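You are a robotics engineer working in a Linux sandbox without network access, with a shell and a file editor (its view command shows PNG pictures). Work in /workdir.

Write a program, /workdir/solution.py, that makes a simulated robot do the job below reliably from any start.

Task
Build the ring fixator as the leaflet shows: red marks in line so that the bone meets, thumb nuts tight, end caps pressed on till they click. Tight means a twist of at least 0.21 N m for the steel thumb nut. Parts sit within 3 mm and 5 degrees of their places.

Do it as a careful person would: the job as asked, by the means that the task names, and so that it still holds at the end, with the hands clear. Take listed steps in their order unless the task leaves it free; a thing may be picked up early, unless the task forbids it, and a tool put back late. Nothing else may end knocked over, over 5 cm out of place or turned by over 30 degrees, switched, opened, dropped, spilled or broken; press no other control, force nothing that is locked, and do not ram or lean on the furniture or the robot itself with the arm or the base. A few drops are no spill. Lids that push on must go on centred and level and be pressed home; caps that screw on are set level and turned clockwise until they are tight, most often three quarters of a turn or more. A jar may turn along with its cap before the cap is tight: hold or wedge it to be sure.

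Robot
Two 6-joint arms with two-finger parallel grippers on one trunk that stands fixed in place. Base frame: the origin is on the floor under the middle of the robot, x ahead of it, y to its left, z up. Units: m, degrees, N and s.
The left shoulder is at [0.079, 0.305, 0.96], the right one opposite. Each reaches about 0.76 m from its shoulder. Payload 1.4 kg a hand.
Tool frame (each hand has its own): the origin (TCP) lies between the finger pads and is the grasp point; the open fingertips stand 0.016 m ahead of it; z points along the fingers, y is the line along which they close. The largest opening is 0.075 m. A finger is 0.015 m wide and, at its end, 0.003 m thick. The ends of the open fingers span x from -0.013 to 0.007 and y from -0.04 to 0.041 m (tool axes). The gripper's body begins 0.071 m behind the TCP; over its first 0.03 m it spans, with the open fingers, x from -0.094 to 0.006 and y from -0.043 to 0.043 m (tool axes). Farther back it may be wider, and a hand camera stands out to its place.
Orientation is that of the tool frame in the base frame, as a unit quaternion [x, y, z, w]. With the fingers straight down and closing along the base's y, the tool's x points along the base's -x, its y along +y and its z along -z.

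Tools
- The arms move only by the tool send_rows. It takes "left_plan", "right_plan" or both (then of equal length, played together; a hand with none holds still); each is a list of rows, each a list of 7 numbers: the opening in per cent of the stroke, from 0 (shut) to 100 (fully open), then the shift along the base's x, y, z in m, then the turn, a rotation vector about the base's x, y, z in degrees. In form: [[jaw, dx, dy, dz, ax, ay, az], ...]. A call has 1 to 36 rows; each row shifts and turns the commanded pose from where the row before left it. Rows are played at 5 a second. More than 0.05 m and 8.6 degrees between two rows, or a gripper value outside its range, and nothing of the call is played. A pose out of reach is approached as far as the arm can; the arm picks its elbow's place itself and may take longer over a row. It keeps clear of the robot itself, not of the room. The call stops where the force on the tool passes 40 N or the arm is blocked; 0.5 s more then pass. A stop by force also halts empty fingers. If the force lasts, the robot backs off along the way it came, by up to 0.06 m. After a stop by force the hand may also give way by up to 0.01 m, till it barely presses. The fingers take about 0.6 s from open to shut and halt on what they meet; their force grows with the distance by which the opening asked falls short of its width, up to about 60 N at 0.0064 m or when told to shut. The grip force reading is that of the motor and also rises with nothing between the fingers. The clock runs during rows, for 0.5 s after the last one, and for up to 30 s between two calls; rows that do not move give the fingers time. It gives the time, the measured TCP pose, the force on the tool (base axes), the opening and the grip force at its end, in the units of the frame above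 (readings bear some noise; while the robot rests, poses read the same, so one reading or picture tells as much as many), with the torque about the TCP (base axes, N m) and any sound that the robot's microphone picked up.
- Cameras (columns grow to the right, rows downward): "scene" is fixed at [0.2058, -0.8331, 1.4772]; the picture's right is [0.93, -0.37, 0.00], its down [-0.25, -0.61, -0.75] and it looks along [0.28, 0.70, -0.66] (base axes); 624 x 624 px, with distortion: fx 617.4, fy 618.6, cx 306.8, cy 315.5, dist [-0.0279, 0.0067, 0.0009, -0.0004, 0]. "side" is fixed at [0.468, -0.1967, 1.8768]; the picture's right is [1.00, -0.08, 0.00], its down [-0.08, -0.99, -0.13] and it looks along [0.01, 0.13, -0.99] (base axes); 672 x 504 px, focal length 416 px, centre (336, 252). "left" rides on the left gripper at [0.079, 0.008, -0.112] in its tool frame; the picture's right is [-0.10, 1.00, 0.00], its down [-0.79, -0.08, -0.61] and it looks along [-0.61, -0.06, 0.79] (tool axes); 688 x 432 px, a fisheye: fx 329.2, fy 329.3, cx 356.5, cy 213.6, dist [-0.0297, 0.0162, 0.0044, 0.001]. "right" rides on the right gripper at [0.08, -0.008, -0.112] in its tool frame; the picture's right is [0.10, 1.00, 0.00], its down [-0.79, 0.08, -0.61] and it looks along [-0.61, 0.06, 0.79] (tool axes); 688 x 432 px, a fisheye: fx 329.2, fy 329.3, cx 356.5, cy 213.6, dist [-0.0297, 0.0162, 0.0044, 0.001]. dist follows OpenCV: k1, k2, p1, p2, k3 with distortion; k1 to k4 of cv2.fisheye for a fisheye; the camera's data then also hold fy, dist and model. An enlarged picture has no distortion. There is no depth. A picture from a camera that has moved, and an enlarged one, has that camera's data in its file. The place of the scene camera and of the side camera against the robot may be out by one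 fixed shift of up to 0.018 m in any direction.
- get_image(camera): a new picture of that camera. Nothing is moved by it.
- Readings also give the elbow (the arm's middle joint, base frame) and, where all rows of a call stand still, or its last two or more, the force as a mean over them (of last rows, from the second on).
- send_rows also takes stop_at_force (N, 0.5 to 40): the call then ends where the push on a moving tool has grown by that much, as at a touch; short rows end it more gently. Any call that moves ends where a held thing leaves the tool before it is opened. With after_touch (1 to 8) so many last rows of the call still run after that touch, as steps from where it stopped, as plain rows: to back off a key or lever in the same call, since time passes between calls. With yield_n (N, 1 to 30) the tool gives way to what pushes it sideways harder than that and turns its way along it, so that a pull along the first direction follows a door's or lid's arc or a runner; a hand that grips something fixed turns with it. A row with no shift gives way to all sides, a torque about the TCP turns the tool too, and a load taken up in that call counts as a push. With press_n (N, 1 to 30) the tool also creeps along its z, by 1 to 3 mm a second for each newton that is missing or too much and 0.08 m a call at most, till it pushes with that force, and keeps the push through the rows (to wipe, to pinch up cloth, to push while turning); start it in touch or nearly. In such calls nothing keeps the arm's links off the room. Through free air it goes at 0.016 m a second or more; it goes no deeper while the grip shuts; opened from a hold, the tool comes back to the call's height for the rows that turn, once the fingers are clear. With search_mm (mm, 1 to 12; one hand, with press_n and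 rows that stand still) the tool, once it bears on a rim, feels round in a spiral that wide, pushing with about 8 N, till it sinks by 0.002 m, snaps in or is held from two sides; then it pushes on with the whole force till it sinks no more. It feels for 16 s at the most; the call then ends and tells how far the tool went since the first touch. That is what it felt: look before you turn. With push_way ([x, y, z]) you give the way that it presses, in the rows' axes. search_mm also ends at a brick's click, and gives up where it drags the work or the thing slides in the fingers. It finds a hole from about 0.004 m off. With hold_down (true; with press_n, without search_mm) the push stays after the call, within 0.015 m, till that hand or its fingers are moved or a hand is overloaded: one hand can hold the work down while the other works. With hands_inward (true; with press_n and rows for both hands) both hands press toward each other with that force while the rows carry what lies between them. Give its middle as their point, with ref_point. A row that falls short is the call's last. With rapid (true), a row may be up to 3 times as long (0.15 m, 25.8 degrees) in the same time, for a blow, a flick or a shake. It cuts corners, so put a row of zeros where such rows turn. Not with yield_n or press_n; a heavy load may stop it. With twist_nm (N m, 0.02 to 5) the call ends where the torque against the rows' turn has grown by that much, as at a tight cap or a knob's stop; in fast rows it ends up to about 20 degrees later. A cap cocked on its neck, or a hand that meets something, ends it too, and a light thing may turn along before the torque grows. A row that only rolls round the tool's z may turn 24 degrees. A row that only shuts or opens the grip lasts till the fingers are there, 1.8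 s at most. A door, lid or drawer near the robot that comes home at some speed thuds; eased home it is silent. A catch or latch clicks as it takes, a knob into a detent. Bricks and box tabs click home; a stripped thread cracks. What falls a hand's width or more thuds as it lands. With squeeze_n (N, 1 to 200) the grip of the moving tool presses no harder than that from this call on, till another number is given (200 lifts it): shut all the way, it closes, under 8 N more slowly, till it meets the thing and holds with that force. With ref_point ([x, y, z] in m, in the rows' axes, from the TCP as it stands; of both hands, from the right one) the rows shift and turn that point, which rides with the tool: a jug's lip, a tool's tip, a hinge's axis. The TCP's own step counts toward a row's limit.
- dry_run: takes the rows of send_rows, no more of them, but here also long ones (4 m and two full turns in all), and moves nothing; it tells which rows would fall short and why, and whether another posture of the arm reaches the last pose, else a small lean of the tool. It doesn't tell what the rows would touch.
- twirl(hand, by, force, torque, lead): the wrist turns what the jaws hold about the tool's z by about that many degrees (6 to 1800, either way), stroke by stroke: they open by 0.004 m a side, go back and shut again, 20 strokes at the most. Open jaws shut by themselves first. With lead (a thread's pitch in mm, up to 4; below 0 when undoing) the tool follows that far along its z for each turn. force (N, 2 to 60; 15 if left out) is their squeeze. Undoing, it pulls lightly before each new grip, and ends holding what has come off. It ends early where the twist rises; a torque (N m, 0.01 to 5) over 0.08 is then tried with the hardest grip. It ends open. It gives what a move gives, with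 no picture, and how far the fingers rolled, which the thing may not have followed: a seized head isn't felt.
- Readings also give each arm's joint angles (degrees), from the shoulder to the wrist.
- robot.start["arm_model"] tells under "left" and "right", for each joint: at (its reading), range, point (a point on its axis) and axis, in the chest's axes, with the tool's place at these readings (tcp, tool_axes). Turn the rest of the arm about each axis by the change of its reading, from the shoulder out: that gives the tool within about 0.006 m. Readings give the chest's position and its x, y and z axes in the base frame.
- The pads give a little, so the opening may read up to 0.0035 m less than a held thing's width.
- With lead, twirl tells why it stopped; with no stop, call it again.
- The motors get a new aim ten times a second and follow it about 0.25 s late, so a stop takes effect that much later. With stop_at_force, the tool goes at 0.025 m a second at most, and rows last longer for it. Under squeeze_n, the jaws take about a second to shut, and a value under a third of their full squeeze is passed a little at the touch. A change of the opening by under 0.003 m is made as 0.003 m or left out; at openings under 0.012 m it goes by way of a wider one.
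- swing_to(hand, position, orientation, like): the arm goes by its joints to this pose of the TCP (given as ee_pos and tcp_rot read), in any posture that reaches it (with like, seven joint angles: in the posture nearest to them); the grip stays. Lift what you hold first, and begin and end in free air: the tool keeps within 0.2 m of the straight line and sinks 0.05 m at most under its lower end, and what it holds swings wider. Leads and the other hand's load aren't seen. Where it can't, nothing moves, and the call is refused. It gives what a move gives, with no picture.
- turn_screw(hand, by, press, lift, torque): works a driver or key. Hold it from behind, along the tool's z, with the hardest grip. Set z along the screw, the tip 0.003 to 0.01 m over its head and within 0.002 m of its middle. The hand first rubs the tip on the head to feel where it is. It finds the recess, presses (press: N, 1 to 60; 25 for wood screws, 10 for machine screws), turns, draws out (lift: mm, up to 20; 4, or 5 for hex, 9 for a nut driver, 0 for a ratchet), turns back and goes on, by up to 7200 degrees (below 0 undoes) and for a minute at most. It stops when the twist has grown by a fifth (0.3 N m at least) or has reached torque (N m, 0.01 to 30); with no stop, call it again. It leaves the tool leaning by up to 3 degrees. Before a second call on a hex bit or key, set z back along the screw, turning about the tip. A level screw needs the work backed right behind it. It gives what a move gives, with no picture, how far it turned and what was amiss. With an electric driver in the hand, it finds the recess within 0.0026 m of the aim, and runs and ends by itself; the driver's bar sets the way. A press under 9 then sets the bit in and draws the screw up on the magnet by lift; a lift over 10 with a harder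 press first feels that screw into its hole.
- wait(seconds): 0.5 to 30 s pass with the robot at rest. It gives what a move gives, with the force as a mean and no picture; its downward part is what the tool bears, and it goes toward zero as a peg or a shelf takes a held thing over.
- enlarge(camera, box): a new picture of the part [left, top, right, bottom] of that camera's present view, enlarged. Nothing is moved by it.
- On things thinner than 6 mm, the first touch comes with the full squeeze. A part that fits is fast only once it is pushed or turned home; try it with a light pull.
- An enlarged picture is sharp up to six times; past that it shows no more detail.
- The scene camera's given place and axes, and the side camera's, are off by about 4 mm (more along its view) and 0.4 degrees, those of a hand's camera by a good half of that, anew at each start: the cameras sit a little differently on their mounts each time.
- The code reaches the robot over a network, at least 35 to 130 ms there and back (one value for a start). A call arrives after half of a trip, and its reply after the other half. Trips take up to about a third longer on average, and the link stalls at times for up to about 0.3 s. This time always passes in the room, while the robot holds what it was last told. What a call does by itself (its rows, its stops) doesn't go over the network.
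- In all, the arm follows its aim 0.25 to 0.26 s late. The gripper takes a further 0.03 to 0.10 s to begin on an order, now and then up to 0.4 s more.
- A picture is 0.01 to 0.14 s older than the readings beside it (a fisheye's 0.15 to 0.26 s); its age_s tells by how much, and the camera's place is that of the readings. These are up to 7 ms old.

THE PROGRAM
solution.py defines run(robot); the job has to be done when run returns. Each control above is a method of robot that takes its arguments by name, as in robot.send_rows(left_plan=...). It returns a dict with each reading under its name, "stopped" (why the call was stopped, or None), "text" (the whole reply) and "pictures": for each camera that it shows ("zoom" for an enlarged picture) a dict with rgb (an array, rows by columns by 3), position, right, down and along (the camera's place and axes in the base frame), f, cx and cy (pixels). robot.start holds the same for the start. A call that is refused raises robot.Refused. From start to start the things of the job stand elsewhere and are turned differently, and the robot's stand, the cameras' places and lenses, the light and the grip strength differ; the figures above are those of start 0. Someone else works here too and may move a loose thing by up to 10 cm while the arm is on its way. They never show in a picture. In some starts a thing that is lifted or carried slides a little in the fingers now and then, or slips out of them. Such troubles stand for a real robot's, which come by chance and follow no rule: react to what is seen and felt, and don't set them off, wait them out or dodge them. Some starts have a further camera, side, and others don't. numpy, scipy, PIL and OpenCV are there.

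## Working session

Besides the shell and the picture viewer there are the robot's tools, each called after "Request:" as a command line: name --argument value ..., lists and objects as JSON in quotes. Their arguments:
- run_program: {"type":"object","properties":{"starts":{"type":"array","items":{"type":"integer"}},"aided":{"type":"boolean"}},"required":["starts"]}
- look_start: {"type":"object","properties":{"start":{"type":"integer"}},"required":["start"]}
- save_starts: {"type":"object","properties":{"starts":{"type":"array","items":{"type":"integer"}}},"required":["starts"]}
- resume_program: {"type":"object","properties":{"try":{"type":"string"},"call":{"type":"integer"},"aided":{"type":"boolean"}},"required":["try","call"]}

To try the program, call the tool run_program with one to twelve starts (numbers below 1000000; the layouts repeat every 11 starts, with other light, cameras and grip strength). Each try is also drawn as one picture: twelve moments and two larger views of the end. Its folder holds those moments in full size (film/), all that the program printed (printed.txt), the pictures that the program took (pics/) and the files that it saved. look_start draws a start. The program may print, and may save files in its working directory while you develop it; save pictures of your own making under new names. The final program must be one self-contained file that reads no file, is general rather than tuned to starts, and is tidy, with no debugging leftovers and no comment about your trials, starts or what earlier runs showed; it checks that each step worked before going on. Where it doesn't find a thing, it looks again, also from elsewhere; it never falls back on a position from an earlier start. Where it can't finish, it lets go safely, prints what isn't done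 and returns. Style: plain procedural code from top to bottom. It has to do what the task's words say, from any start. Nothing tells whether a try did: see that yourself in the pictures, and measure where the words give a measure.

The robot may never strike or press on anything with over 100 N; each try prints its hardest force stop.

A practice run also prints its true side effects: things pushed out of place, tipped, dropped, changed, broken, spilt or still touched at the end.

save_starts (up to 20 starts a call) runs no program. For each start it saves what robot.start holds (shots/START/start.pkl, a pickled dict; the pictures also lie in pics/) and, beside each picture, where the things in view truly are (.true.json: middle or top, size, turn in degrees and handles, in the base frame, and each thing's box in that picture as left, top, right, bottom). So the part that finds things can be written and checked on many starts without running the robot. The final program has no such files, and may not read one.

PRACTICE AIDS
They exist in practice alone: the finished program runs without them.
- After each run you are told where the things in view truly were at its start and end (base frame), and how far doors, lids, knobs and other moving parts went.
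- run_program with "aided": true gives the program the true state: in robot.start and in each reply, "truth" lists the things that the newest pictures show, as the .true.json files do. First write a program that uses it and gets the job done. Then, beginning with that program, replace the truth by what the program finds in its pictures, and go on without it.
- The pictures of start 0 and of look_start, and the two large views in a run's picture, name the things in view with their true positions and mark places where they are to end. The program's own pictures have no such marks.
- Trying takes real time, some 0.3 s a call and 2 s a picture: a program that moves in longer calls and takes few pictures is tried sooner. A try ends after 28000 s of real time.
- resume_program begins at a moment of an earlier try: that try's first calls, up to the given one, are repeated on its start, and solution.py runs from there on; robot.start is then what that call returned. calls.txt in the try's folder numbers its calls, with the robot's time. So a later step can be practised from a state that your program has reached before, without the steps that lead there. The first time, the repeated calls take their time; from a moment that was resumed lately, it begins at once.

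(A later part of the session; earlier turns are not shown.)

```bash
cd /workdir && cat src/00_head.py src/10_geom.py src/20_kin.py src/30_cam.py
```

```text
"""Builds the ring fixator: spacers, rings, collars, thumb nuts and end caps, in the leaflet's order."""
import contextlib
import itertools

import cv2
import numpy as np
from scipy.optimize import least_squares
from scipy.spatial import ConvexHull
from scipy.spatial.transform import Rotation

DEG = np.pi / 180
UP = np.array([0.0, 0.0, 1.0])

# The arms' build (m, radians).
SHOULDER_OUT, UPPER_ARM, FOREARM, WRIST_LINK = 0.0203, 0.264, 0.252, 0.074
ELBOW_STRAIGHT = 13.65 * DEG
WRIST_TO_TCP = np.array([0.044, 0.0, 0.1664])
JOINT_RANGE = np.array([[-140, -85, 22, -87, -87, -117], [140, 115, 172, 87, 87, 117]]) * DEG
STIFFNESS = np.array([80.0, 80, 80, 10, 10, 10])
TRIM_LIMIT = np.array([0.6, 1.2, 1.5, 2.5, 1.5, 1.5]) * DEG
STROKE = OPEN = 0.075
GRIP_POINT = np.array([0.0, 0.0, 0.009])
# The arm's column and the beam under it, from the shoulder; balls (middle and radius) round the camera, gripper and wrist.
COLUMN_R, BEAM_FRONT, BEAM_TOP = 0.085, 0.12, -0.085
HAND_BALLS = np.array([[0.088, 0, -0.123, 0.03], [-0.07, 0.04, -0.07, 0.03], [-0.07, -0.04, -0.07, 0.03], [-0.044, 0, -0.17, 0.04]])
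# Cuts through a finger: z, x of its slanted edge and thickness, in the tool's axes.
FINGER_CUTS = ((0.016, -0.007, 0.0025), (0.0, -0.0205, 0.005), (-0.012, -0.031, 0.007), (-0.024, -0.041, 0.0125),
               (-0.035, -0.05, 0.017), (-0.045, -0.067, 0.021), (-0.058, -0.095, 0.028))
# What is to be expected of the readings' errors: joint offsets, joint give per N m, the arm's footing, the camera's, and
# the slack in the first joint.
ERROR_MEAN = np.r_[np.zeros(6), np.array([0, 0.03, 0.11, 0.25, 0.3, 0.25]) * DEG, np.zeros(12), 0.11 * DEG]
ERROR_SPREAD = np.r_[np.array([0.5, 0.5, 0.6, 2.5, 1.5, 2.5]) * DEG, np.array([0.01, 0.04, 0.06, 0.15, 0.3, 0.3]) * DEG,
                     np.full(3, 0.01), np.full(3, 0.003), np.full(3, 0.0025), np.full(3, 0.0045), 0.04 * DEG]

# The fixator. Its own axes: origin under the middle of the base plate, the red mark toward -x.
TABLE_GUESS = 0.74
ROD_TOP, ROD_R, THREAD_Z, BASE_RING_Z, RING_T, TRAY_T, STAND_TOP = 0.173, 0.00295, 0.1395, 0.028, 0.006, 0.008, 0.0435
PEG_R, PEG_TOP = 0.003, 0.012
TOOTH = 15 * DEG
RODS = np.array([[0.06, 0, 0], [-0.03, 0.05196, 0], [-0.03, -0.05196, 0]])
# Parts in the leaflet's order. A part's origin is under its middle, a ring's under the middle of its plate.
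# seat: the origin's height on the fixator; grip: height and width at which it is held; hang: how far it reaches below its
# origin; care: how much is made of guiding it right down to its seat; rest: how far short of that it stops when it is only laid on.
PARTS = {
    'short spacer': dict(colour='green', r=0.008, bore=0.00435, height=0.040, seat=0.028, grip=0.032, width=0.016, hang=0, care=60),
    'blue ring': dict(colour='blue', r=0.07, height=0.035, seat=0.068, grip=0.027, width=0.024, hang=0.028, care=400, weight=0.9,
                      bolts=(30, 90, 210, 270)),
    'long spacer': dict(colour='dark', r=0.008, bore=0.00435, height=0.055, seat=0.074, grip=0.047, width=0.016, hang=0, care=60),
    'gold ring': dict(colour='gold', r=0.07, height=0.041, seat=0.129, grip=0.028, width=0.036, hang=0.033, care=400, weight=1.0,
                      bolts=(90, 150, 270, 330)),
    'collar': dict(colour='pale', r=0.0085, bore=0.00435, height=0.009, seat=0.135, grip=0.0105, width=0.017, hang=0, care=100),
    'thumb nut': dict(colour='pale', r=0.014, bore=0.00316, height=0.015, seat=0.144, grip=0.013, width=0.028, hang=0, care=1e5,
                      rest=0.006),
    'end cap': dict(colour='orange', r=0.007, bore=0, height=0.016, seat=0.163, grip=0.0135, width=0.014, hang=0, care=1e5, rest=0.001),
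}
NUT_GRIP = 0.009
# Twists (N m): a thumb nut has come to its seat; it is surely tight; it is aimed for.
SEATED_NM, TIGHT_NM, AIM_NM = 0.11, 0.25, 0.3
# Looks at the base: heading off the arm's own, steepness, distance, angle below the fingers, roll (degrees and m).
CALIBRATION_VIEWS = ((0, 52, 0.33, 14, 0), (30, 48, 0.28, 12, 25), (55, 45, 0.27, 16, -15), (25, 28, 0.31, 20, -20),
                     (0, 22, 0.33, 20, 0), (-25, 28, 0.31, 20, 20), (-55, 45, 0.27, 16, 15), (-30, 48, 0.28, 12, -25),
                     (0, 62, 0.29, 10, 0), (0, 35, 0.42, 14, 0))
# Looks for the parts: heading off the arm's own, steepness, and the places (x, and y to either side of the base).
TILES = ((0.42, 0.2), (0.6, 0.2), (0.42, 0.4), (0.6, 0.4))
FAR_TILES = ((0.3, 0.06), (0.26, 0.3), (0.32, 0.56), (0.52, 0.58), (0.72, 0.1), (0.74, 0.32))
SURVEY_ROUNDS = ((0, 55, TILES), (35, 55, TILES), (0, 60, FAR_TILES), (-30, 68, TILES + FAR_TILES))
CLOSE_LOOKS = ((0, 62), (40, 52), (-40, 56), (15, 75))
# Places on the table at which a part may be put down for a while, if they turn out to be bare.
SPOTS = tuple(itertools.product(np.arange(0.28, 0.57, 0.04), np.arange(-0.48, 0.49, 0.04)))


class Mishap(Exception):
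    """A step went wrong, but may be tried again."""


class Unseen(Mishap):
    """A part does not show where it should."""


class Unfinished(Exception):
    """The job cannot go on."""


# ---------------------------------------------------------------- geometry

def rotv(v):
    return cv2.Rodrigues(np.asarray(v, float))[0]


def logr(R):
    return Rotation.from_matrix(R).as_rotvec()


def unit(v):
    return np.asarray(v, float) / np.linalg.norm(v)


def pose(R, p):
    T = np.eye(4)
    T[:3, :3], T[:3, 3] = R, p
    return T


def upright(p, yaw=0.0):
    return pose(rotv([0, 0, yaw]), p)


def twist(x):
    return pose(rotv(x[3:]), x[:3])


def untwist(T):
    return np.r_[T[:3, 3], logr(T[:3, :3])]


def inv(T):
    return pose(T[:3, :3].T, -T[:3, :3].T @ T[:3, 3])


def apply(T, X):
    return np.asarray(X, float) @ T[:3, :3].T + T[:3, 3]


def shifted(T, d):
    return pose(T[:3, :3], T[:3, 3] + d)


def yaw_of(T):
    return np.arctan2(T[1, 0] - T[0, 1], T[0, 0] + T[1, 1])


def lean_of(T):
    """How far a pose's z leans from upright, and toward which heading."""
    return np.arctan2(np.hypot(*T[:2, 2]), T[2, 2]), np.arctan2(T[1, 2], T[0, 2])


def leaning(p, lean, toward):
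    return pose(rotv(polar(lean, toward + np.pi / 2)), p)


def is_upright(T):
    return T[2, 2] > np.cos(4 * DEG)


def apart(A, B):
    return np.hypot(*(A[:2, 3] - B[:2, 3]))


def wrap(a):
    return (a + np.pi) % (2 * np.pi) - np.pi


def polar(r, a, z=0.0):
    return np.stack(np.broadcast_arrays(r * np.cos(a), r * np.sin(a), z), -1)


def turns(axis, a):
    """Rotation matrices about one of the three axes, for an angle or an array of angles."""
    a = np.asarray(a, float)
    R = np.zeros(a.shape + (3, 3))
    i, j = (axis + 1) % 3, (axis + 2) % 3
    R[..., axis, axis] = 1
    R[..., i, i] = R[..., j, j] = np.cos(a)
    R[..., j, i] = np.sin(a)
    R[..., i, j] = -np.sin(a)
    return R


def grip_pose(p, heading, tilt):
    """The tool's pose with its pads' grip point at p, the fingers swung by tilt from straight down toward heading."""
    R = turns(2, heading) @ turns(1, np.pi - tilt)
    T = np.zeros(R.shape[:-2] + (4, 4))
    T[..., :3, :3], T[..., :3, 3], T[..., 3, 3] = R, p - R @ GRIP_POINT, 1
    return T


# ---------------------------------------------------------------- the arms
# Joints are counted alike for both arms: heading, shoulder, elbow, wrist pitch, wrist yaw, roll.

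def chain(arm, q):
    """The tool's pose for the joint angles q, with a point on each joint's axis and those axes."""
    H = turns(2, q[0])
    pitches = (q[1], q[1] + q[2] - ELBOW_STRAIGHT, q[1] + q[2] + q[3])
    points = [arm['root'], arm['root'] + H[:, 0] * SHOULDER_OUT]
    for length, pitch in zip((UPPER_ARM, FOREARM, WRIST_LINK), pitches):
        points.append(points[-1] + H @ [length * np.sin(pitch), 0, length * np.cos(pitch)])
    W = H @ turns(1, pitches[2])
    R = W @ turns(0, q[4]) @ turns(2, q[5])
    axes = [UP, H[:, 1], H[:, 1], H[:, 1], W[:, 0], R[:, 2]]
    return pose(R, points[-1] + R @ WRIST_TO_TCP), np.array(points + points[-1:]), np.array(axes)


def fk(arm, q):
    return chain(arm, q)[0]


def ik(arm, T):
    """Joint angles for one pose or an array of poses; beyond reach the elbow comes out straight."""
    R = T[..., :3, :3]
    wrist = T[..., :3, 3] - R @ WRIST_TO_TCP - arm['root']
    heading = np.arctan2(wrist[..., 1], wrist[..., 0])
    R = turns(2, -heading) @ R
    pitch = np.arctan2(R[..., 0, 2], R[..., 2, 2]) % (2 * np.pi)
    out = np.hypot(wrist[..., 0], wrist[..., 1]) - SHOULDER_OUT - WRIST_LINK * np.sin(pitch)
    up = wrist[..., 2] - WRIST_LINK * np.cos(pitch)
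    bend = np.arccos(np.clip((out ** 2 + up ** 2 - UPPER_ARM ** 2 - FOREARM ** 2) / (2 * UPPER_ARM * FOREARM), -1, 1))
    shoulder = np.arctan2(out, up) - np.arctan2(FOREARM * np.sin(bend), UPPER_ARM + FOREARM * np.cos(bend))
    elbow = bend + ELBOW_STRAIGHT
    return np.stack([heading, shoulder, elbow, pitch - shoulder - elbow, -np.arcsin(np.clip(R[..., 1, 2], -1, 1)),
                     np.arctan2(R[..., 1, 0], R[..., 1, 1])], -1)


def leeway(arm, T):
    """How far (radians) the arm stays from its joints' limits and from the robot's body at these true poses."""
    q = ik(arm, T)
    q = q - arm['errors'][:6] * (q[..., 2:3] > ELBOW_STRAIGHT + 1e-6)
    X = HAND_BALLS[:, :3] @ np.swapaxes(T[..., :3, :3], -1, -2) + T[..., None, :3, 3] - arm['root']
    room = np.minimum(np.hypot(X[..., 0], X[..., 1]) - COLUMN_R, np.maximum(X[..., 0] - BEAM_FRONT, X[..., 2] - BEAM_TOP)) - HAND_BALLS[:, 3]
    return np.minimum(np.minimum(q - JOINT_RANGE[0], JOINT_RANGE[1] - q).min(-1), 5 * room.min(-1))


def gravity(arm, q):
    """A rough measure (N m) of the weight that each joint bears."""
    T, points, axes = chain(arm, q)
    masses = ((points[1] + points[2]) / 2, 1.2, 1), ((points[2] + points[3]) / 2, 0.9, 2), (points[3], 0.4, 2), \
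        (points[4], 0.4, 3), (apply(T, [-0.035, 0, -0.09]), 0.7, 5)
    load = np.zeros(6)
    for p, mass, last in masses:
        d = p - points[:last + 1]
        load[:last + 1] += 9.81 * mass * (axes[:last + 1, 1] * d[:, 0] - axes[:last + 1, 0] * d[:, 1])
    return load


def true_pose(arm, read):
    """Where the tool truly is when it reads so."""
    x, q = arm['errors'], ik(arm, read)
    q = q + x[:6] + x[6:12] * gravity(arm, q)
    q[0] += x[24] * arm['slack']
    return upright(arm['root']) @ twist(x[12:18]) @ upright(-arm['root']) @ fk(arm, q)


def read_for(arm, T):
    """The reading at which the tool truly is at T."""
    read, want = T, ik(arm, T)
    for _ in range(4):
        read = fk(arm, ik(arm, read) + want - ik(arm, true_pose(arm, read)))
    return read


def mount(arm):
    """The hand camera's pose in the tool's axes."""
    return arm['mount'] @ twist(arm['errors'][18:24])


def tool(arm):
    return true_pose(arm, arm['read'])


def follow_slack(arm, read):
    """The first joint trails its motor: slack goes from -1 to 1 as the motor turns the other way."""
    heading = ik(arm, read)[0]
    arm['slack'] = np.clip(arm['slack'] - (heading - arm['heading']) / arm['errors'][24], -1, 1)
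    arm['heading'] = heading


def take_readings(job, reply):
    for hand, arm in job['arms'].items():
        arm['read'] = pose(Rotation.from_quat(reply[hand + '_tcp_rot']).as_matrix(), reply[hand + '_ee_pos'])
        follow_slack(arm, arm['read'])
        arm['opening'] = reply[hand + '_opening']
        arm['force'] = np.array(reply[hand + '_force'])
        arm['torque'] = np.array(reply[hand + '_torque'])
    return reply


def new_job(robot):
    start = robot.start
    job = dict(robot=robot, arms={}, base=None, table=TABLE_GUESS, things=[], stands=[], pegs=[], used=[], bare=set(), failed=[])
    for hand, side in (('left', 1), ('right', -1)):
        points = np.array(start['arm_model'][hand]['point']) @ start['chest axes'] + start['chest position']
        job['arms'][hand] = dict(hand=hand, side=side, root=np.r_[points[0, :2], points[1, 2]], jaw=OPEN, held=None, load=None,
                                 errors=ERROR_MEAN.copy(), trim=np.zeros(6), doubt=0.035, slack=0.0, heading=0.0, heard='',
                                 lens=start['pictures'][hand])
    take_readings(job, start)
    for arm in job['arms'].values():
        arm['aim'] = arm['read']
        arm['mount'] = inv(arm['read']) @ camera_pose(arm['lens'])
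    return job


# ---------------------------------------------------------------- cameras

def camera_pose(pic):
    u, _, v = np.linalg.svd(np.array([pic['right'], pic['down'], pic['along']], float).T)
    return pose(u @ v, pic['position'])


def to_pixels(pic, X):
    """X: points in the camera's axes."""
    x, y, z = X[..., 0], X[..., 1], X[..., 2]
    if pic.get('model') == 'fisheye':
        k = pic['dist']
        r = np.hypot(x, y) + 1e-12
        t = np.minimum(np.arctan2(r, z), 1.5)
        t2 = t * t
        s = t * (1 + t2 * (k[0] + t2 * (k[1] + t2 * (k[2] + t2 * k[3])))) / r
    else:
        s = 1 / np.maximum(z, 1e-3)
    return np.stack([pic['cx'] + pic['f'] * x * s, pic['cy'] + pic.get('fy', pic['f']) * y * s], -1)


def project(pic, X):
    return to_pixels(pic, apply(inv(pic['pose']), X))


def inside(pic, uv, margin=2):
    height, width = pic['rgb'].shape[:2]
    return (uv[..., 0] > margin) & (uv[..., 1] > margin) & (uv[..., 0] < width - 1 - margin) & (uv[..., 1] < height - 1 - margin)


def sample(image, uv, border=cv2.BORDER_REPLICATE):
    flat = np.asarray(uv, np.float32).reshape(-1, 1, 2)
    values = [cv2.remap(image, flat[i:i + 30000], None, cv2.INTER_LINEAR, borderMode=border) for i in range(0, len(flat), 30000)]
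    return np.concatenate(values).reshape(uv.shape[:-1] + image.shape[2:])


def gripper_blocks(opening):
    """The fingers, body, motor and camera as convex blocks: their corners in the tool's axes."""
    blocks = []
    for side in (-1, 1):
        cuts = [[[x, side * (opening / 2 + y), z] for x in (back, 0.006) for y in (0, thick)] for z, back, thick in FINGER_CUTS]
        blocks += [a + b for a, b in zip(cuts, cuts[1:])]
    wide = max(0.043, opening / 2 + 0.028)
    blocks.append([[x, y, z] for x in (-0.095, 0.008) for y in (-wide, wide) for z in (-0.058, -0.08)])
    blocks.append([polar(0.03, a, z) - [WRIST_TO_TCP[0], 0, 0] for a in np.arange(12) * np.pi / 6 for z in (-0.08, -0.21)])
    return [np.array(b) for b in blocks]


def cover(pic, blocks):
    """Marks the blocks (corners in the base frame) as parts of the picture that show nothing of use."""
    for block in blocks:
        X = apply(inv(pic['pose']), block)
        X = X[X[:, 2] > 0.01]
        if len(X) > 2:
            between = (X[:, None] + X[None]).reshape(-1, 3) / 2
            cv2.fillConvexPoly(pic['covered'], cv2.convexHull(np.clip(to_pixels(pic, between), -9000, 9000).astype(np.int32)), 1)


def prepare(job, arm, pic):
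    """Adds the camera's true pose, a smoothed copy and the part that grippers hide."""
    pic = dict(pic, read=camera_pose(pic) @ inv(arm['mount']))
    pic['tool'] = true_pose(arm, pic['read'])
    pic['pose'] = pic['tool'] @ mount(arm)
    pic['soft'] = cv2.GaussianBlur(np.sqrt(pic['rgb'].astype(np.float32) / 255 + 0.02), (0, 0), 0.8)
    pic['covered'] = np.zeros(pic['rgb'].shape[:2], np.uint8)
    cover(pic, [apply(pic['tool'], b) for b in gripper_blocks(arm['opening'])[:-1]])
    grow = 2 * int(pic['f'] * arm['doubt']) + 1
    pic['covered'] = cv2.dilate(pic['covered'], cv2.getStructuringElement(cv2.MORPH_ELLIPSE, (grow, grow)))
    return pic


def photo(job, arm, X=None, spare=12):
    """A picture from the hand's camera: all of its view, or enlarged to the points X."""
    if X is None:
        return prepare(job, arm, job['robot'].get_image(camera=arm['hand'])['pictures'][arm['hand']])
    height, width = arm['lens']['rgb'].shape[:2]
    uv = to_pixels(arm['lens'], apply(inv(tool(arm) @ mount(arm)), X)).reshape(-1, 2)
    uv = np.clip(uv, 0, [width, height])
    half = int(np.clip(np.ptp(uv, axis=0).max() / 2 + spare, 58, height / 2))
    u, v = np.clip((uv.min(0) + uv.max(0)) / 2, half, [width - half, height - half]).astype(int).tolist()
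    reply = job['robot'].enlarge(camera=arm['hand'], box=[u - half, v - half, u + half, v + half])
    return prepare(job, arm, reply['pictures']['zoom'])
```

```bash
cd /workdir && cat src/40_move.py src/50_plan.py
```

```text
# ---------------------------------------------------------------- moving

def play(job, arm, poses, **options):
    """Sends the hand through these poses (as they are to read), one to a row."""
    rows, last, job['busy'] = [], arm['aim'], arm
    for T in poses:
        shift, turn = T[:3, 3] - last[:3, 3], logr(T[:3, :3] @ last[:3, :3].T) / DEG
        n = 1 + int(max(np.linalg.norm(shift) / 0.048, np.linalg.norm(turn) / 8.4))
        rows += [np.r_[np.clip(100 * arm['jaw'] / STROKE, 0, 100), shift / n, turn / n].tolist()] * n
        last = T
    lag = arm['read'][:3, 3] - arm['aim'][:3, 3]
    for T in poses[:-1]:
        if np.linalg.norm(T[:3, 3] - last[:3, 3]) > 0.008:
            follow_slack(arm, shifted(T, lag))
    for i in range(0, len(rows), 36):
        reply = take_readings(job, job['robot'].send_rows(**{arm['hand'] + '_plan': rows[i:i + 36]}, **options))
        arm['heard'] += str(reply.get('heard', ''))
        stopped = reply['stopped'] or any('out of reach' in key for key in reply) and 'out of reach'
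        arm['aim'] = arm['read'] if stopped else last
        if arm['load'] is not None and arm['opening'] < PARTS[arm['load']['kind']]['width'] / 3:
            arm.update(held=None, load=None)
            raise Mishap('the part has slipped out of the fingers')
        if stopped:
            raise Mishap('the %s arm was stopped (%s)' % (arm['hand'], stopped))


def between(A, B, k):
    return pose(rotv(k * logr(B[:3, :3] @ A[:3, :3].T)) @ A[:3, :3], A[:3, 3] + k * (B[:3, 3] - A[:3, 3]))


def paced(path, step):
    """The path cut into rows of at most that length, gentler at both ends."""
    gaps = [max(np.linalg.norm(B[:3, 3] - A[:3, 3]) / step, np.linalg.norm(logr(B[:3, :3] @ A[:3, :3].T)) / (7.5 * DEG), 1e-6)
            for A, B in zip(path, path[1:])]
    along = np.r_[0, np.cumsum(gaps)]
    sizes = np.ones(1) if along[-1] < 0.5 else np.r_[0.5, np.ones(int(np.ceil(max(along[-1] - 1, 0)))), 0.5]
    marks = np.interp(np.cumsum(sizes) / sizes.sum() * along[-1], along, np.arange(len(path)))
    return [between(path[i], path[i + 1], m - i) for m in marks for i in [min(int(m), len(path) - 2)]]


def command(arm, T, force=np.zeros(3)):
    """What to ask for, so that the tool comes to the true pose T, or, held up there, pushes its load with that force."""
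    q = ik(arm, read_for(arm, T))
    read, points, axes = chain(arm, q)
    point = apply(read, GRIP_POINT if arm['held'] is None else arm['held'][:3, 3])
    weight = 0 if arm['load'] is None else PARTS[arm['load']['kind']].get('weight', 0.1)
    return fk(arm, q + arm['trim'] + np.cross(axes, point - points) @ (force + weight * UP) / STIFFNESS)


def glide(job, arm, T, step=0.02, rest=1):
    """Moves the tool straight to the true pose T."""
    goal = command(arm, T)
    play(job, arm, paced([arm['aim'], goal], step) + [goal] * rest)


def approach(job, arm, T):
    """Comes down to the true pose T, always from the same side, so that the joints' play and friction come out alike each time."""
    aside = np.cross(UP, unit((T[:3, 3] - arm['root']) * [1, 1, 0])) * arm['side']
    goal = command(dict(arm, slack=arm['side']), T)
    steps = [shifted(goal, s * aside + z * UP) for s, z in ((0.0035, 0.008), (0.002, 0.006), (0.0007, 0.004), (0, 0.002), (0, 0))]
    play(job, arm, paced([arm['aim'], steps[0]], 0.012) + steps)


def settle(job, arm, T, across=0.0007, along=0.001, tries=4):
    """Approaches T, and trims the command until the tool rests there, within these bounds sideways and in height."""
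    point = GRIP_POINT if arm['held'] is None else arm['held'][:3, 3]
    for _ in range(tries):
        approach(job, arm, T)
        off = apply(T, point) - apply(tool(arm), point)
        if np.hypot(*off[:2]) < across and abs(off[2]) < along:
            return True
        arm['trim'] = np.clip(arm['trim'] + 0.8 * (ik(arm, T) - ik(arm, tool(arm))), -TRIM_LIMIT, TRIM_LIMIT)
    return False


def set_jaw(job, arm, width, rows=3, **options):
    arm['jaw'] = width
    play(job, arm, [arm['aim']] * rows, **options)


def reachable(arm, T):
    """The commanded pose T, drawn in as far as the arm needs."""
    inward = unit((arm['root'] - T[:3, 3]) * [1, 1, 0])
    for _ in range(80):
        q = ik(arm, T)
        if q[2] > JOINT_RANGE[0, 2] + 3 * DEG and q[3] < JOINT_RANGE[1, 3]:
            break
        T = shifted(T, 0.002 * inward)
    return fk(arm, np.clip(q, *JOINT_RANGE))


def headroom(job, arm, T):
    """How far the tool has to rise from T for the hand and its load to pass over the rods."""
    load = [] if arm['load'] is None else blocks_of(arm['load']['kind'], arm['held'])
    return max(0, job['table'] + ROD_TOP + 0.022 - apply(T, np.vstack(gripper_blocks(OPEN) + CAMERA_BLOCKS + load))[:, 2].min())


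def go_over(job, arm, T, rest):
    """Takes the tool up, across and down to the true pose T."""
    goal = reachable(arm, command(arm, T))
    up, down = ([reachable(arm, shifted(P, UP * z)) for z in np.linspace(0, headroom(job, arm, true_pose(arm, P)), 7)]
                for P in (arm['aim'], goal))
    qa, qb = ik(arm, up[-1]), ik(arm, down[-1])
    across = []
    for k in np.linspace(0, 1, 25):
        P = fk(arm, qa + k * (qb - qa))
        across.append(reachable(arm, shifted(P, UP * max(0, (1 - k) * up[-1][2, 3] + k * down[-1][2, 3] - P[2, 3]))))
    play(job, arm, paced([arm['aim']] + up[1:] + across + down[::-1], 0.035) + [goal] * rest)


def park(job, arm):
    heading = arm['side'] * 70 * DEG
    T = grip_pose(arm['root'] + polar(0.3, heading, 0.03), heading, 15 * DEG)
    if np.linalg.norm(tool(arm)[:3, 3] - T[:3, 3]) > 0.05:
        go_over(job, arm, T, 0)


def travel(job, arm, T, rest=2):
    """Goes over to T once the other arm is out of the way."""
    park(job, job['arms']['left' if arm['hand'] == 'right' else 'right'])
    go_over(job, arm, T, rest)


# ---------------------------------------------------------------- room for the hand

CAMERA_BLOCKS = [np.array([[0.088, y, -0.123] + rotv([0, -37 * DEG, 0]) @ [x, 0, z]
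                           for x in (-0.013, 0.013) for y in (-0.021, 0.021) for z in (-0.014, 0.014)]),
                 np.array([[x, y + s * x / 10, z] for x in (-0.016, 0.088) for y, s in ((-0.006, -1), (0.006, 1)) for z in (-0.11, -0.128)])]
CELL, MAP_ORIGIN, MAP_SHAPE = 0.002, np.array([-0.25, -0.1]), (231, 101)
HEADINGS = np.arange(-150, 151, 3) * DEG
TILTS, ANY_TILTS = np.arange(15, 66, 5) * DEG, np.arange(-125, 146, 5) * DEG
GAPE, EASE = 0.014, 0.007
EASY = 18
UNDERSIDES = {}


def underside(tilt, opening):
    """A map of how high the hand's underside is over its grip point, with a margin all round; heading along the first axis."""
    key = round(tilt, 3), round(opening, 3)
    if key not in UNDERSIDES:
        cells = MAP_ORIGIN + CELL * np.indices(MAP_SHAPE).reshape(2, -1).T
        heights = np.ones(len(cells))
        for block in gripper_blocks(opening) + CAMERA_BLOCKS:
            planes = ConvexHull(apply(grip_pose(np.zeros(3), 0.0, tilt + 1e-3) @ twist([0, 0, 0, 1e-3, 0, 0]), block)).equations
            z = -(cells @ planes[:, :2].T + planes[:, 3] - 0.001) / np.where(np.abs(planes[:, 2]) < 1e-9, 1e-9, planes[:, 2])
            low, high = z[:, planes[:, 2] <= -1e-9].max(1), z[:, planes[:, 2] > -1e-9].min(1)
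            heights = np.where(low <= high, np.minimum(heights, low), heights)
        heights = cv2.erode(heights.reshape(MAP_SHAPE), cv2.getStructuringElement(cv2.MORPH_ELLIPSE, (3, 3)))
        UNDERSIDES[key] = np.pad(heights[1:-1, 1:-1] - 0.002, 1, constant_values=1)
    return UNDERSIDES[key]


def disc(r, z, r_in=0.0):
    """Points that cover a disc or ring."""
    radii = np.linspace(r_in, r, int((r - r_in) / 0.007) + 2)
    return np.vstack([polar(s, np.linspace(0, 2 * np.pi, int(s * 1400) + 2), z) for s in radii])


def tops(thing):
    part = PARTS[thing['kind']]
    if 'ring' in thing['kind']:
        bolts = [disc(0.005, 0.0115) + polar(0.06, a * DEG) for a in part['bolts']]
        points = [disc(0.07, RING_T, 0.05), disc(part['width'] / 2, part['height'])] + bolts
    else:
        points = [disc(part['r'], z) for z in np.linspace(part['height'], 0, 1 if is_upright(thing['pose']) else 12)]
    return apply(thing['pose'], np.vstack(points))


def obstacles(job, but=None):
    """Points on the tops of everything that is on the table."""
    points = [apply(job['base'], np.vstack([disc(ROD_R, ROD_TOP) + rod for rod in RODS] + [disc(0.071, BASE_RING_Z + 0.006, 0.05)]))]
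    points += [tops(thing) for thing in job['things'] if thing is not but]
    points += [apply(T, disc(0.075, 0, 0.045)) for T in job['stands']] + [apply(T, disc(PEG_R, PEG_TOP)) for T in job['pegs']]
    return np.vstack(points)


def lowest_grip(job, p, tilt, opening, points):
    """For each heading, how low the grip point may come over the place p."""
    d = points[np.hypot(*(points - p)[:, :2].T) < 0.26] - np.r_[p[:2], 0]
    d = np.vstack([d, [0, 0, -9]])
    c, s = np.cos(HEADINGS)[:, None], np.sin(HEADINGS)[:, None]
    i = np.clip(np.rint((c * d[:, 0] + s * d[:, 1] - MAP_ORIGIN[0]) / CELL).astype(int), 0, MAP_SHAPE[0] - 1)
    j = np.clip(np.rint((c * d[:, 1] - s * d[:, 0] - MAP_ORIGIN[1]) / CELL).astype(int), 0, MAP_SHAPE[1] - 1)
    under = underside(tilt, opening)
    return np.maximum((d[:, 2] - under[i, j]).max(1), job['table'] + TRAY_T - min(under[:90].min(), under[150:].min()))


def reach(arm, p, tilt, rise):
    """The arm's least leeway on the way from p up by rise, for each heading."""
    return np.minimum(leeway(arm, grip_pose(p, HEADINGS, tilt)), leeway(arm, grip_pose(p + UP * rise, HEADINGS, tilt)))


def seat_of(job, kind, rod):
    """The pose in which a part is to end; rings have no rod of their own."""
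    return job['base'] @ upright((0 if rod is None else RODS[rod]) + UP * PARTS[kind]['seat'])


def strain(job, p, leeways):
    """A cost for each heading at p: for joints near their limits, for a hand that comes from behind, and for what has failed there."""
    costs = 2 * np.maximum(15 - leeways / DEG, 0) - 0.03 * np.minimum(leeways / DEG, 40) + 0.2 * np.maximum(np.abs(HEADINGS) / DEG - 100, 0)
    for T in job['failed']:
        costs += 4 * (apart(T, upright(p)) < 0.025) * (polar(1, HEADINGS + np.pi / 2) @ T[:3, 1] > 0.9)
    return np.where(leeways > 0, costs, np.inf)


def cramped(free):
    """A cost for headings that lie next to blocked ones."""
    return sum(1.0 - np.minimum(np.roll(free, k), np.roll(free, -k)) for k in (1, 2, 3))


def grip_place(kind, T):
    """Where a part at T is gripped; on a lying one a little high, to keep the fingertips off the table."""
    return apply(T, UP * PARTS[kind]['grip']) + UP * 0.004 * (abs(T[2, 2]) < 0.5)


def grip_on(kind, T, heading, tilt):
    """The tool's pose on a part at T, with that tilt against the part's axis; a leaning part is taken along its lean."""
    if not is_upright(T):
        lean, toward = lean_of(T)
        heading, tilt = (toward, tilt - lean) if np.cos(heading - toward) > 0 else (toward + np.pi, tilt + lean)
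    return grip_pose(grip_place(kind, T), heading, tilt)


def gripping_costs(job, arm, kind, T, tilt, points):
    """For each heading, the cost of having the hand on a part at T."""
    p, (lean, toward), costs = grip_place(kind, T), lean_of(T), np.full(len(HEADINGS), np.inf)
    for side in (0,) if is_upright(T) else (1, -1):
        slant, fits = tilt - side * lean, side * np.cos(HEADINGS - toward) >= abs(side) * np.cos(1.51 * DEG)
        if -42 * DEG < slant < 66 * DEG and fits.any():
            slant = np.round(slant / DEG) * DEG
            free = lowest_grip(job, p, slant, PARTS[kind]['width'] + GAPE, points) <= p[2]
            costs = np.where(free & fits, strain(job, p, reach(arm, p, slant, 0.04)) + cramped(free), costs)
    return costs


def placing_costs(job, arm, kind, rod, tilt, points):
    """For each heading: its cost, and how far above its seat the part has to be let go."""
    part = PARTS[kind]
    p = apply(seat_of(job, kind, rod), UP * part['grip'])
    drops = np.maximum(lowest_grip(job, p, tilt, part['width'] + EASE, points) - p[2], 0)
    travel_on_rod = ROD_TOP - part['seat']
    costs = strain(job, p, reach(arm, p, tilt, travel_on_rod + 0.015)) + part['care'] * drops + cramped(drops < drops.min() + 0.01)
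    return np.where(drops < max(travel_on_rod - 0.02, 1e-4), costs, np.inf), drops


def grips(job, things, tilts):
    """All ways of getting hold of one of these things; a lying tube may be taken by either end."""
    for thing in things:
        kind, points, poses = thing['kind'], obstacles(job, thing), [thing['pose']]
        if 'spacer' in kind and not is_upright(thing['pose']):
            poses.append(thing['pose'] @ pose(turns(0, np.pi), UP * PARTS[kind]['height']))
        for T, arm, tilt in itertools.product(poses, job['arms'].values(), tilts):
            picks = gripping_costs(job, arm, kind, T, tilt, points)
            if picks.min() < np.inf:
                yield dict(thing=thing, start=T, arm=arm, tilt=tilt, picks=picks, points=points)


def completed(way, goal, places, drops=np.zeros(len(HEADINGS))):
    """The way with the best headings for taking the part and for bringing it to goal; a ring has to come to goal's turn as well."""
    picks, turn = way['picks'], wrap(yaw_of(way['start']) - yaw_of(goal))
    i, j = picks.argmin(), places.argmin()
    if 'ring' in way['thing']['kind']:
        pairs = np.abs(wrap(HEADINGS[:, None] - HEADINGS - turn)) < 1.51 * DEG
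        picks = np.where(pairs, picks[:, None], np.inf)
        i, j = np.unravel_index((picks + places).argmin(), picks.shape)
    cost = picks[..., j][i] if picks.ndim == 2 else picks[i]
    slant = np.arccos(-grip_on(way['thing']['kind'], way['start'], HEADINGS[i], way['tilt'])[2, 2])
    return dict(way, goal=goal, pick=HEADINGS[i], place=HEADINGS[j], drop=drops[j], cost=cost + places[j] + 0.15 * abs(slant / DEG - 35))


def easiest(ways):
    return min((way for way in ways if way['cost'] < np.inf), key=lambda way: way['cost'], default=None)


def way_to_rod(job, things, rod):
    """The easiest way to bring one of these things to its place with one hand, or None."""
    kind = things[0]['kind']
    return easiest(completed(way, seat_of(job, kind, rod), *placing_costs(job, way['arm'], kind, rod, way['tilt'], way['points']))
                   for way in grips(job, things, TILTS))


def way_to_spot(job, things, goals, tilts=ANY_TILTS):
    """The easiest way to move one of these things to one of the goals, each a pose and the cost of going on from there, or None."""
    return easiest(completed(way, T, onward + gripping_costs(job, way['arm'], way['thing']['kind'], T, way['tilt'], way['points']))
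                   for way in grips(job, things, tilts) for T, onward in goals)
```

```bash
cd /workdir && cat src/55_models.py src/60_vis.py src/65_find.py
```

```text
# ---------------------------------------------------------------- the parts' edges

def circle(r, z, n, centre=np.zeros(3), eye=None, side=1, least=0.0):
    """With an eye, only the arc whose outer (side 1) or inner (side -1) wall faces it."""
    a = (np.arange(n) + 0.5) * 2 * np.pi / n
    X = centre + polar(r, a, z)
    keep = slice(None) if eye is None else side * ((eye - X) * polar(1, a)).sum(1) > least * np.linalg.norm(eye - X, axis=1)
    return X[keep], polar(1, a + np.pi / 2)[keep]


def segment(a, b, n):
    a, b = np.asarray(a, float), np.asarray(b, float)
    return a + ((np.arange(n) + 0.5) / n)[:, None] * (b - a), np.tile(unit(b - a), (n, 1))


def join(parts):
    return np.vstack([p[0] for p in parts]), np.vstack([p[1] for p in parts])


def raised(edges, p):
    def model(eye):
        X, along = edges(eye - p)
        return X + p, along
    return model


def combined(models, bone):
    """Several models as one, less what the bone (its radius and top) hides."""
    def model(eye):
        X, along = join([(np.zeros((0, 3)),) * 2] + [edges(eye) for edges in models])
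        d = eye - X
        nearest = X + d * np.clip(-(X * d)[:, :2].sum(1) / (d * d)[:, :2].sum(1), 0, 1)[:, None]
        keep = (np.hypot(*nearest[:, :2].T) > bone[0]) | (nearest[:, 2] > bone[1])
        return X[keep], along[keep]
    return model


def flanks(r, z0, z1, n, eye, centre=np.zeros(3)):
    d = eye - centre
    toward, aside = np.arctan2(d[1], d[0]), np.arccos(min(r / np.hypot(d[0], d[1]), 1))
    return join([segment(centre + polar(r, a, z0), centre + polar(r, a, z1), n) for a in (toward - aside, toward + aside)])


def tube(r, z0, z1, eye, bore):
    parts = [flanks(r, z0, z1, max(6, int((z1 - z0) / 0.0012)), eye)]
    for z, beyond in ((z0, z0 - eye[2]), (z1, eye[2] - z1)):
        parts.append(circle(r, z, 40, eye=None if beyond > 0 else eye))
        if beyond > 0.1 * np.linalg.norm(eye):
            parts.append(circle(bore, z, 20))
    return join(parts)


def ring_edges(eye, z=RING_T):
    """z: the height of the ring's upper face."""
    parts = []
    for r, side in ((0.07, 1), (0.0499, -1)):
        parts += [circle(r, z, 120), circle(r, z - RING_T, 120, eye=eye, side=side, least=0.2)]
    for a in range(15, 360, 15):
        if a % 90 and a not in (30, 150, 210, 330):
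            parts.append(circle(0.0037 if a % 120 == 0 else 0.00172, z, 8, polar(0.06, a * DEG)))
    parts += [segment([-0.051, y, z], [-0.069, y, z], 10) for y in (-0.007, 0.007)]
    return join(parts)


def rod_edges(eye, rod, above=BASE_RING_Z):
    parts = [flanks(ROD_R, above, ROD_TOP - 0.001, max(6, int((ROD_TOP - above) / 0.003)), eye, rod),
             circle(0.002, ROD_TOP, 12, rod, None if eye[2] > ROD_TOP else eye)]
    if above < THREAD_Z:
        parts.append(circle(ROD_R, THREAD_Z, 16, rod, eye))
    return join(parts)


def base_edges(eye):
    corners = np.array([[1, 1, 1], [-1, 1, 1], [-1, -1, 1], [1, -1, 1]]) * [0.0838, 0.0892, 0.0115]
    return join([ring_edges(eye, BASE_RING_Z)] + [segment(corners[i], corners[i - 1], 20) for i in range(4)]
                + [rod_edges(eye, rod) for rod in RODS])


def knurl(r, z, eye=None):
    """The zigzag round a thumb nut; with an eye, only its near side."""
    corners = polar(r * np.where(np.arange(49) % 2, 0.946, 1), np.arange(49) * np.pi / 24, z)
    X, along = join([segment(a, b, 2) for a, b in zip(corners, corners[1:])])
    keep = slice(None) if eye is None else X @ unit(eye * [1, 1, 0]) > 0.3 * r
    return X[keep], along[keep]


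def nut_edges(eye):
    toward, aside = np.arctan2(eye[1], eye[0]), np.arccos(min(0.014 / np.hypot(eye[0], eye[1]), 1))
    teeth = [np.round((toward + side * aside) / TOOTH) * TOOTH for side in (-1, 1)]
    parts = [knurl(0.014, 0.0055, eye), knurl(0.014, 0.0145, eye)] + [segment(polar(0.014, a, 0.0055), polar(0.014, a, 0.0145), 12) for a in teeth]
    if eye[2] > 0.015 + 0.06 * np.linalg.norm(eye):
        parts += [knurl(0.0135, 0.015), circle(0.00316, 0.015, 24)]
    return join(parts)


def cap_edges(eye):
    below = -eye[2] / np.linalg.norm(eye)
    return join([flanks(0.007, 0, 0.013, 14, eye), circle(0.007, 0, 40, eye=None if below > 0 else eye), circle(0.007, 0.013, 40, eye=eye),
                 circle(0.004, 0.016, 24, eye=None if eye[2] > 0.016 else eye, least=below)] + [circle(0.003, 0, 16)] * int(below > 0.1))


def part_edges(kind):
    part = PARTS[kind]
    special = {'blue ring': ring_edges, 'gold ring': ring_edges, 'thumb nut': nut_edges, 'end cap': cap_edges}
    return special.get(kind, lambda eye: tube(part['r'], 0, part['height'], eye, part['bore']))


# ---------------------------------------------------------------- laying a model's edges on a picture
# A model is a function of the eye's place (in the model's axes) that gives points on its visible edges and their directions.

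def image_edges(pic, C, edges):
    """The usable edge points of a model at C (in the camera's axes), their pixels and their normals there."""
    X, along = edges(inv(C)[:3, 3])
    uv = to_pixels(pic, apply(C, X))
    d = to_pixels(pic, apply(C, X + 1e-4 * along)) - uv
    d /= np.linalg.norm(d, axis=1)[:, None] + 1e-12
    keep = inside(pic, uv) & (apply(C, X)[:, 2] > 0.02) & (sample(pic['covered'], uv) == 0)
    return X[keep], uv[keep], np.c_[-d[keep, 1], d[keep, 0]]


def nearest_edges(pic, uv, normals, half):
    """How far along each normal the likeliest edge within half pixels lies, and how strong it is."""
    steps = np.arange(-half - 2, half + 3)
    along = np.c_[normals[:, 1], -normals[:, 0]]
    profile = sum(sample(pic['soft'], (uv + k * along)[:, None] + steps[:, None] * normals[:, None]) for k in range(-2, 3))
    slope = np.linalg.norm(profile[:, 2:] - profile[:, :-2], axis=2) / 10
    a, b, c = slope[:, :-2], slope[:, 1:-1], slope[:, 2:]
    offsets = steps[2:-2] + np.clip(0.5 * (a - c) / np.minimum(a - 2 * b + c, -1e-9), -1, 1)
    score = np.where((b >= a) & (b > c) & (b > 0.004), np.sqrt(b) * np.exp(-0.5 * (offsets / (0.6 * half)) ** 2), 0)
    i, k = np.arange(len(uv)), score.argmax(1)
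    return offsets[i, k], np.where(score[i, k] > 0, b[i, k], 0)


def fit(pics, T, edges, spread, halves=(12, 8, 5, 3, 2, 2), prior=None):
    """Refines the model's pose T, which is known to within spread of prior; also gives the share of its edges that were met."""
    prior, stiff = T if prior is None else prior, np.asarray(spread, float) ** -2
    for half in halves:
        rows = [np.zeros((0, 8))]
        for pic in pics:
            C = inv(pic['pose']) @ T
            X, uv, normals = image_edges(pic, C, edges)
            if len(X):
                moves = [((to_pixels(pic, apply(C @ twist(e), X)) - uv) * normals).sum(1) / 1e-5 for e in np.eye(6) * 1e-5]
                rows.append(np.stack(moves + list(nearest_edges(pic, uv, normals, half)), 1))
        rows = np.vstack(rows)
        if len(rows) < 12:
            return T, 0.0
        J, off, strength, x = rows[:, :6], rows[:, 6], rows[:, 7], np.zeros(6)
        for scale in np.maximum(half * np.array([1, 0.6, 0.4, 0.3]), 0.6):
            w = np.minimum(strength / 0.015, 1) / (1 + ((off - J @ x) / scale) ** 2) ** 2 / (1 + half / 3)
            x = np.linalg.solve(J.T @ (J * w[:, None]) + np.diag(stiff), J.T @ (w * off) + stiff * untwist(inv(T) @ prior))
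        T = T @ twist(x)
    return T, np.mean((strength > 0) & (np.abs(off - J @ x) < 1.2))


def edge_field(image, floor=0.01):
    """The direction of the edge at each pixel as a doubled angle, of length one where the edge is clear."""
    gx, gy = cv2.Sobel(image, -1, 1, 0, scale=0.125), cv2.Sobel(image, -1, 0, 1, scale=0.125)
    xx, yy, xy = (gx * gx).sum(2), (gy * gy).sum(2), (gx * gy).sum(2)
    return cv2.GaussianBlur(np.dstack([xx - yy, 2 * xy]), (0, 0), 1) / (cv2.GaussianBlur(xx + yy, (0, 0), 1)[..., None] + floor ** 2)


def field_of(pic):
    if 'field' not in pic:
        pic['field'] = edge_field(pic['soft']) * (pic['covered'] == 0)[..., None]
    return pic['field']


def doubled(normals):
    return np.float32(np.c_[normals[:, 0] ** 2 - normals[:, 1] ** 2, 2 * normals[:, 0] * normals[:, 1]])


def agreement(pic, T, edges):
    """How well the picture's edges lie along those of the model at T."""
    X, uv, normals = image_edges(pic, inv(pic['pose']) @ T, edges)
    return 0.0 if len(X) < 12 else (sample(field_of(pic), uv) * doubled(normals)).sum(1).mean()


def slide(pic, T, edges, reach, scales=(1,), blur=1.5):
    """Shifts the model across the picture, by up to reach pixels, to where its edges agree best; also gives that agreement."""
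    C = inv(pic['pose']) @ T
    X, uv, normals = image_edges(pic, C, edges)
    if len(X) < 12:
        return T, 0.0
    pad, size = reach + 120, 2 * reach + 1
    field = cv2.copyMakeBorder(cv2.GaussianBlur(field_of(pic), (0, 0), blur), pad, pad, pad, pad, cv2.BORDER_CONSTANT)
    middle = apply(C, X.mean(0))
    centre, best = to_pixels(pic, middle), (-np.inf,)
    for scale in scales:
        corners = np.rint(centre + (uv - centre) * scale).astype(int) + pad - reach
        scores = sum(field[v:v + size, u:u + size] @ d for (u, v), d in zip(corners, doubled(normals))) / len(uv)
        best = max(best, (scores.max(), scale) + np.unravel_index(scores.argmax(), scores.shape))
    score, scale, v, u = best
    moved = middle
    for _ in range(4):
        miss = centre + [u - reach, v - reach] - to_pixels(pic, moved)
        moved = unit(moved + np.r_[miss, 0] * moved[2] / pic['f']) * np.linalg.norm(middle) / scale
    return pic['pose'] @ shifted(C, moved - middle), score


def face_view(pic, T, half, cell):
    """The picture laid out on the x-y plane of the pose T: the places, their colours and which of them are in view."""
    axis = np.arange(-half, half + cell / 2, cell)
    X = apply(T, np.stack(np.meshgrid(axis, axis, 0), -1)[:, :, 0])
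    C = apply(inv(pic['pose']), X)
    uv = to_pixels(pic, C)
    return X, sample(pic['soft'], uv), inside(pic, uv) & (C[..., 2] > 0.03) & (sample(pic['covered'], uv) == 0)


def colour_names(soft):
    """For colours taken from a picture's smoothed copy: which of them go by which name."""
    hsv = cv2.cvtColor(np.float32(soft ** 2 - 0.02).clip(0, 1).reshape(-1, 1, 3), cv2.COLOR_RGB2HSV).reshape(soft.shape)
    hue, rich, light = hsv[..., 0], hsv[..., 1], hsv[..., 2]
    return dict(red=((hue < 15) | (hue > 330)) & (rich > 0.33) & (light > 0.3),
                orange=(hue > 16) & (hue < 45) & (rich > 0.57) & (light > 0.17),
                gold=(hue > 34) & (hue < 70) & (rich > 0.25) & (light > 0.35),
                green=(hue > 95) & (hue < 175) & (rich > 0.25) & (light > 0.06),
                blue=(hue > 185) & (hue < 250) & (rich > 0.33) & (light > 0.25),
                grey=(rich < 0.25) & (light < 0.8) | (light < 0.2),
                dark=(rich < 0.45) & (light < 0.45) | (light < 0.12),
                black=(rich < 0.33) & (light < 0.2),
                pale=(rich < 0.25) & (light > 0.25))


# ---------------------------------------------------------------- finding the base and learning the arms' errors

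def view_pose(target, heading, steep, distance, below, roll=0.0):
    """A tool pose from which the camera looks down at target at that steepness and sees it so far below the fingers."""
    R = grip_pose(np.zeros(3), heading, (90 - steep + below - 37.6) * DEG)[:3, :3] @ turns(2, roll * DEG)
    eye = target - distance * polar(np.cos(steep * DEG), heading, -np.sin(steep * DEG))
    return pose(R, eye - R @ [0.079, 0, -0.112])


def bearing(arm, p):
    return np.arctan2(*(p - arm['root'])[1::-1])


def find_view(job, arm, target, heading, steep, distance, below=16, roll=0):
    """A pose for looking at target, as near to the one asked as the arm allows, or None."""
    aside = wrap(heading - bearing(arm, target))
    changes = itertools.product((0, 0.2, 0.4, 0.7, 1), (0, -6, 6, -12, 12, -18, 18, -24, 24), np.arange(0, 0.25, 0.025))
    for k, more, back in sorted(changes, key=lambda c: 0.5 * c[0] * abs(aside) / DEG + abs(c[1]) + 250 * c[2]):
        view = view_pose(target, heading - k * aside, np.clip(steep + more, 16, 80), distance + back, below, roll)
        lift = headroom(job, arm, view)
        if lift < 0.07 and leeway(arm, shifted(view, UP * lift)) > 7 * DEG:
            return shifted(view, UP * lift)
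    return None


def look_at(job, arm, *view):
    T = find_view(job, arm, *view)
    try:
        if T is not None:
            travel(job, arm, T)
    except Mishap:
        return False
    return T is not None


def round_scores(field, colour, cell, radii, band):
    """At each place of a top view: how well circles of these radii meet its edges, times the colour's share of the band between two radii."""
    x, y = np.meshgrid(*[np.arange(-(n := int(max(radii) / cell) + 5), n + 1) * cell] * 2)
    r, a = np.hypot(x, y), np.arctan2(y, x)
    rims = sum(np.exp(-0.5 * ((r - s) / (1.25 * cell)) ** 2) for s in radii)
    band = np.float32((r >= band[0]) & (r < band[1]))
    edges = sum(cv2.filter2D(field[..., i], -1, np.float32(rims * f(2 * a) / rims.sum())) for i, f in enumerate((np.cos, np.sin)))
    return edges * cv2.filter2D(np.float32(colour), -1, band / band.sum())


def ring_guesses(pic, colour, planes, half, scales):
    """Rings of that colour on these planes, the likeliest first: the poses of their upper faces, turned by their red marks."""
    eye, guesses = pic['pose'][:3, 3], []
    for plane in planes:
        X, view, seen = face_view(pic, plane, half, 0.002)
        names = colour_names(view)
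        field = edge_field(view, 0.02) * cv2.erode(np.uint8(seen), np.ones((5, 5)))[..., None]
        for scale in scales:
            scores = round_scores(field, names[colour] & seen, 0.002, (0.05 * scale, 0.07 * scale), 0.06 * scale + np.array([-0.007, 0.007]))
            middle = X[np.unravel_index(scores.argmax(), scores.shape)]
            mark = X[names['red'] & seen & (np.abs(np.linalg.norm(X - middle, axis=2) - scale * 0.06) < 0.012)]
            if scores.max() > 0.2 and len(mark) >= 8:
                away = (middle - np.median(mark, axis=0)) @ plane[:3, :3]
                guesses.append((scores.max(), pose(plane[:3, :3] @ turns(2, np.arctan2(away[1], away[0])), eye + (middle - eye) / scale)))
    return [T for _, T in sorted(guesses, key=lambda guess: -guess[0])]


def base_outline(base):
    return apply(base, np.vstack([polar(0.085, np.arange(8) * np.pi / 4, 0.02), RODS + UP * ROD_TOP]))


def sight_base(pic, guesses):
    """The bare base's pose as this picture shows it, or None."""
    best = None, 0.6
    for guess in guesses:
        found, _ = slide(pic, guess, base_edges, 50, (0.96, 0.98, 1, 1.02, 1.04), 2.5)
        best = max(best, fit([pic], found, base_edges, [0.01] * 3 + [0.05] * 3, (24, 16, 12, 12, 8, 8, 5, 3, 2, 2)), key=lambda found: found[1])
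        if best[1] > 0.8:
            break
    return best[0]


def base_guesses(pic, near, half):
    plane = upright(np.r_[near[:2], TABLE_GUESS + BASE_RING_Z])
    return [shifted(ring, -UP * BASE_RING_Z) for ring in ring_guesses(pic, 'grey', [plane], half, np.linspace(0.88, 1.12, 7))]


def learn_errors(job, arm, sightings, base_is_known):
    """Fits the arm's errors, and if need be the base's place, to sightings: (reading, slack, base in the camera's axes)."""
    guess = job['base']

    def base_of(x):
        return guess if base_is_known else guess @ upright(x[25:28], x[28])

    def misses(x):
        rows = []
        for read, slack, seen in sightings:
            trial = dict(arm, errors=x[:25], slack=slack)
            rows.append(untwist(inv(true_pose(trial, read)) @ base_of(x) @ inv(seen) @ inv(mount(trial))))
        rows = np.array(rows) / ([0.0003] * 3 + [0.0015] * 3)
        rows /= (1 + (rows ** 2).sum(1, keepdims=True) / 60) ** 0.25
        return np.r_[rows.ravel(), (x[:25] - ERROR_MEAN) / ERROR_SPREAD, x[25:] / 0.1]

    x = least_squares(misses, np.r_[arm['errors'], np.zeros(4)], x_scale=0.001, max_nfev=15).x
    arm['errors'], job['base'] = x[:25], base_of(x)
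    job['table'] = job['base'][2, 3]


def search_base(job, arm):
    """Looks over the table until the base shows, and gives its rough pose as the hand's camera has it."""
    for x, y in ((0.52, 0.04), (0.52, 0.25), (0.52, -0.2), (0.64, 0.0), (0.42, 0.0)):
        target = np.array([x, y, TABLE_GUESS + BASE_RING_Z])
        if look_at(job, arm, target, 0.6 * bearing(arm, target), 55, 0.44):
            guesses = base_guesses(photo(job, arm), target, 0.36)
            if guesses:
                return min(guesses, key=lambda T: abs(T[2, 3] - TABLE_GUESS))
    raise Unfinished('the base is not in sight')


def calibrate(job, arm):
    """Looks at the base from all sides, and learns from that where the hand and its camera truly are."""
    base_is_known, sightings = job['base'] is not None, []
    if not base_is_known:
        job['base'] = search_base(job, arm)
    for aside, steep, distance, below, roll in CALIBRATION_VIEWS:
        target = apply(job['base'], UP * 0.06)
        if not look_at(job, arm, target, bearing(arm, target) + aside * DEG, steep, distance, below, roll):
            continue
        guesses = (base_guesses(photo(job, arm), target, 0.16) if len(sightings) < 2 else []) + [job['base']]
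        pic = photo(job, arm, base_outline(guesses[0]))
        found = sight_base(pic, guesses)
        if found is not None:
            sightings.append((pic['read'], arm['slack'], inv(pic['pose']) @ found))
            learn_errors(job, arm, sightings, base_is_known)
    if len(sightings) < 5:
        raise Unfinished('the base could not be seen well enough')
    arm['doubt'] = 0.012
```

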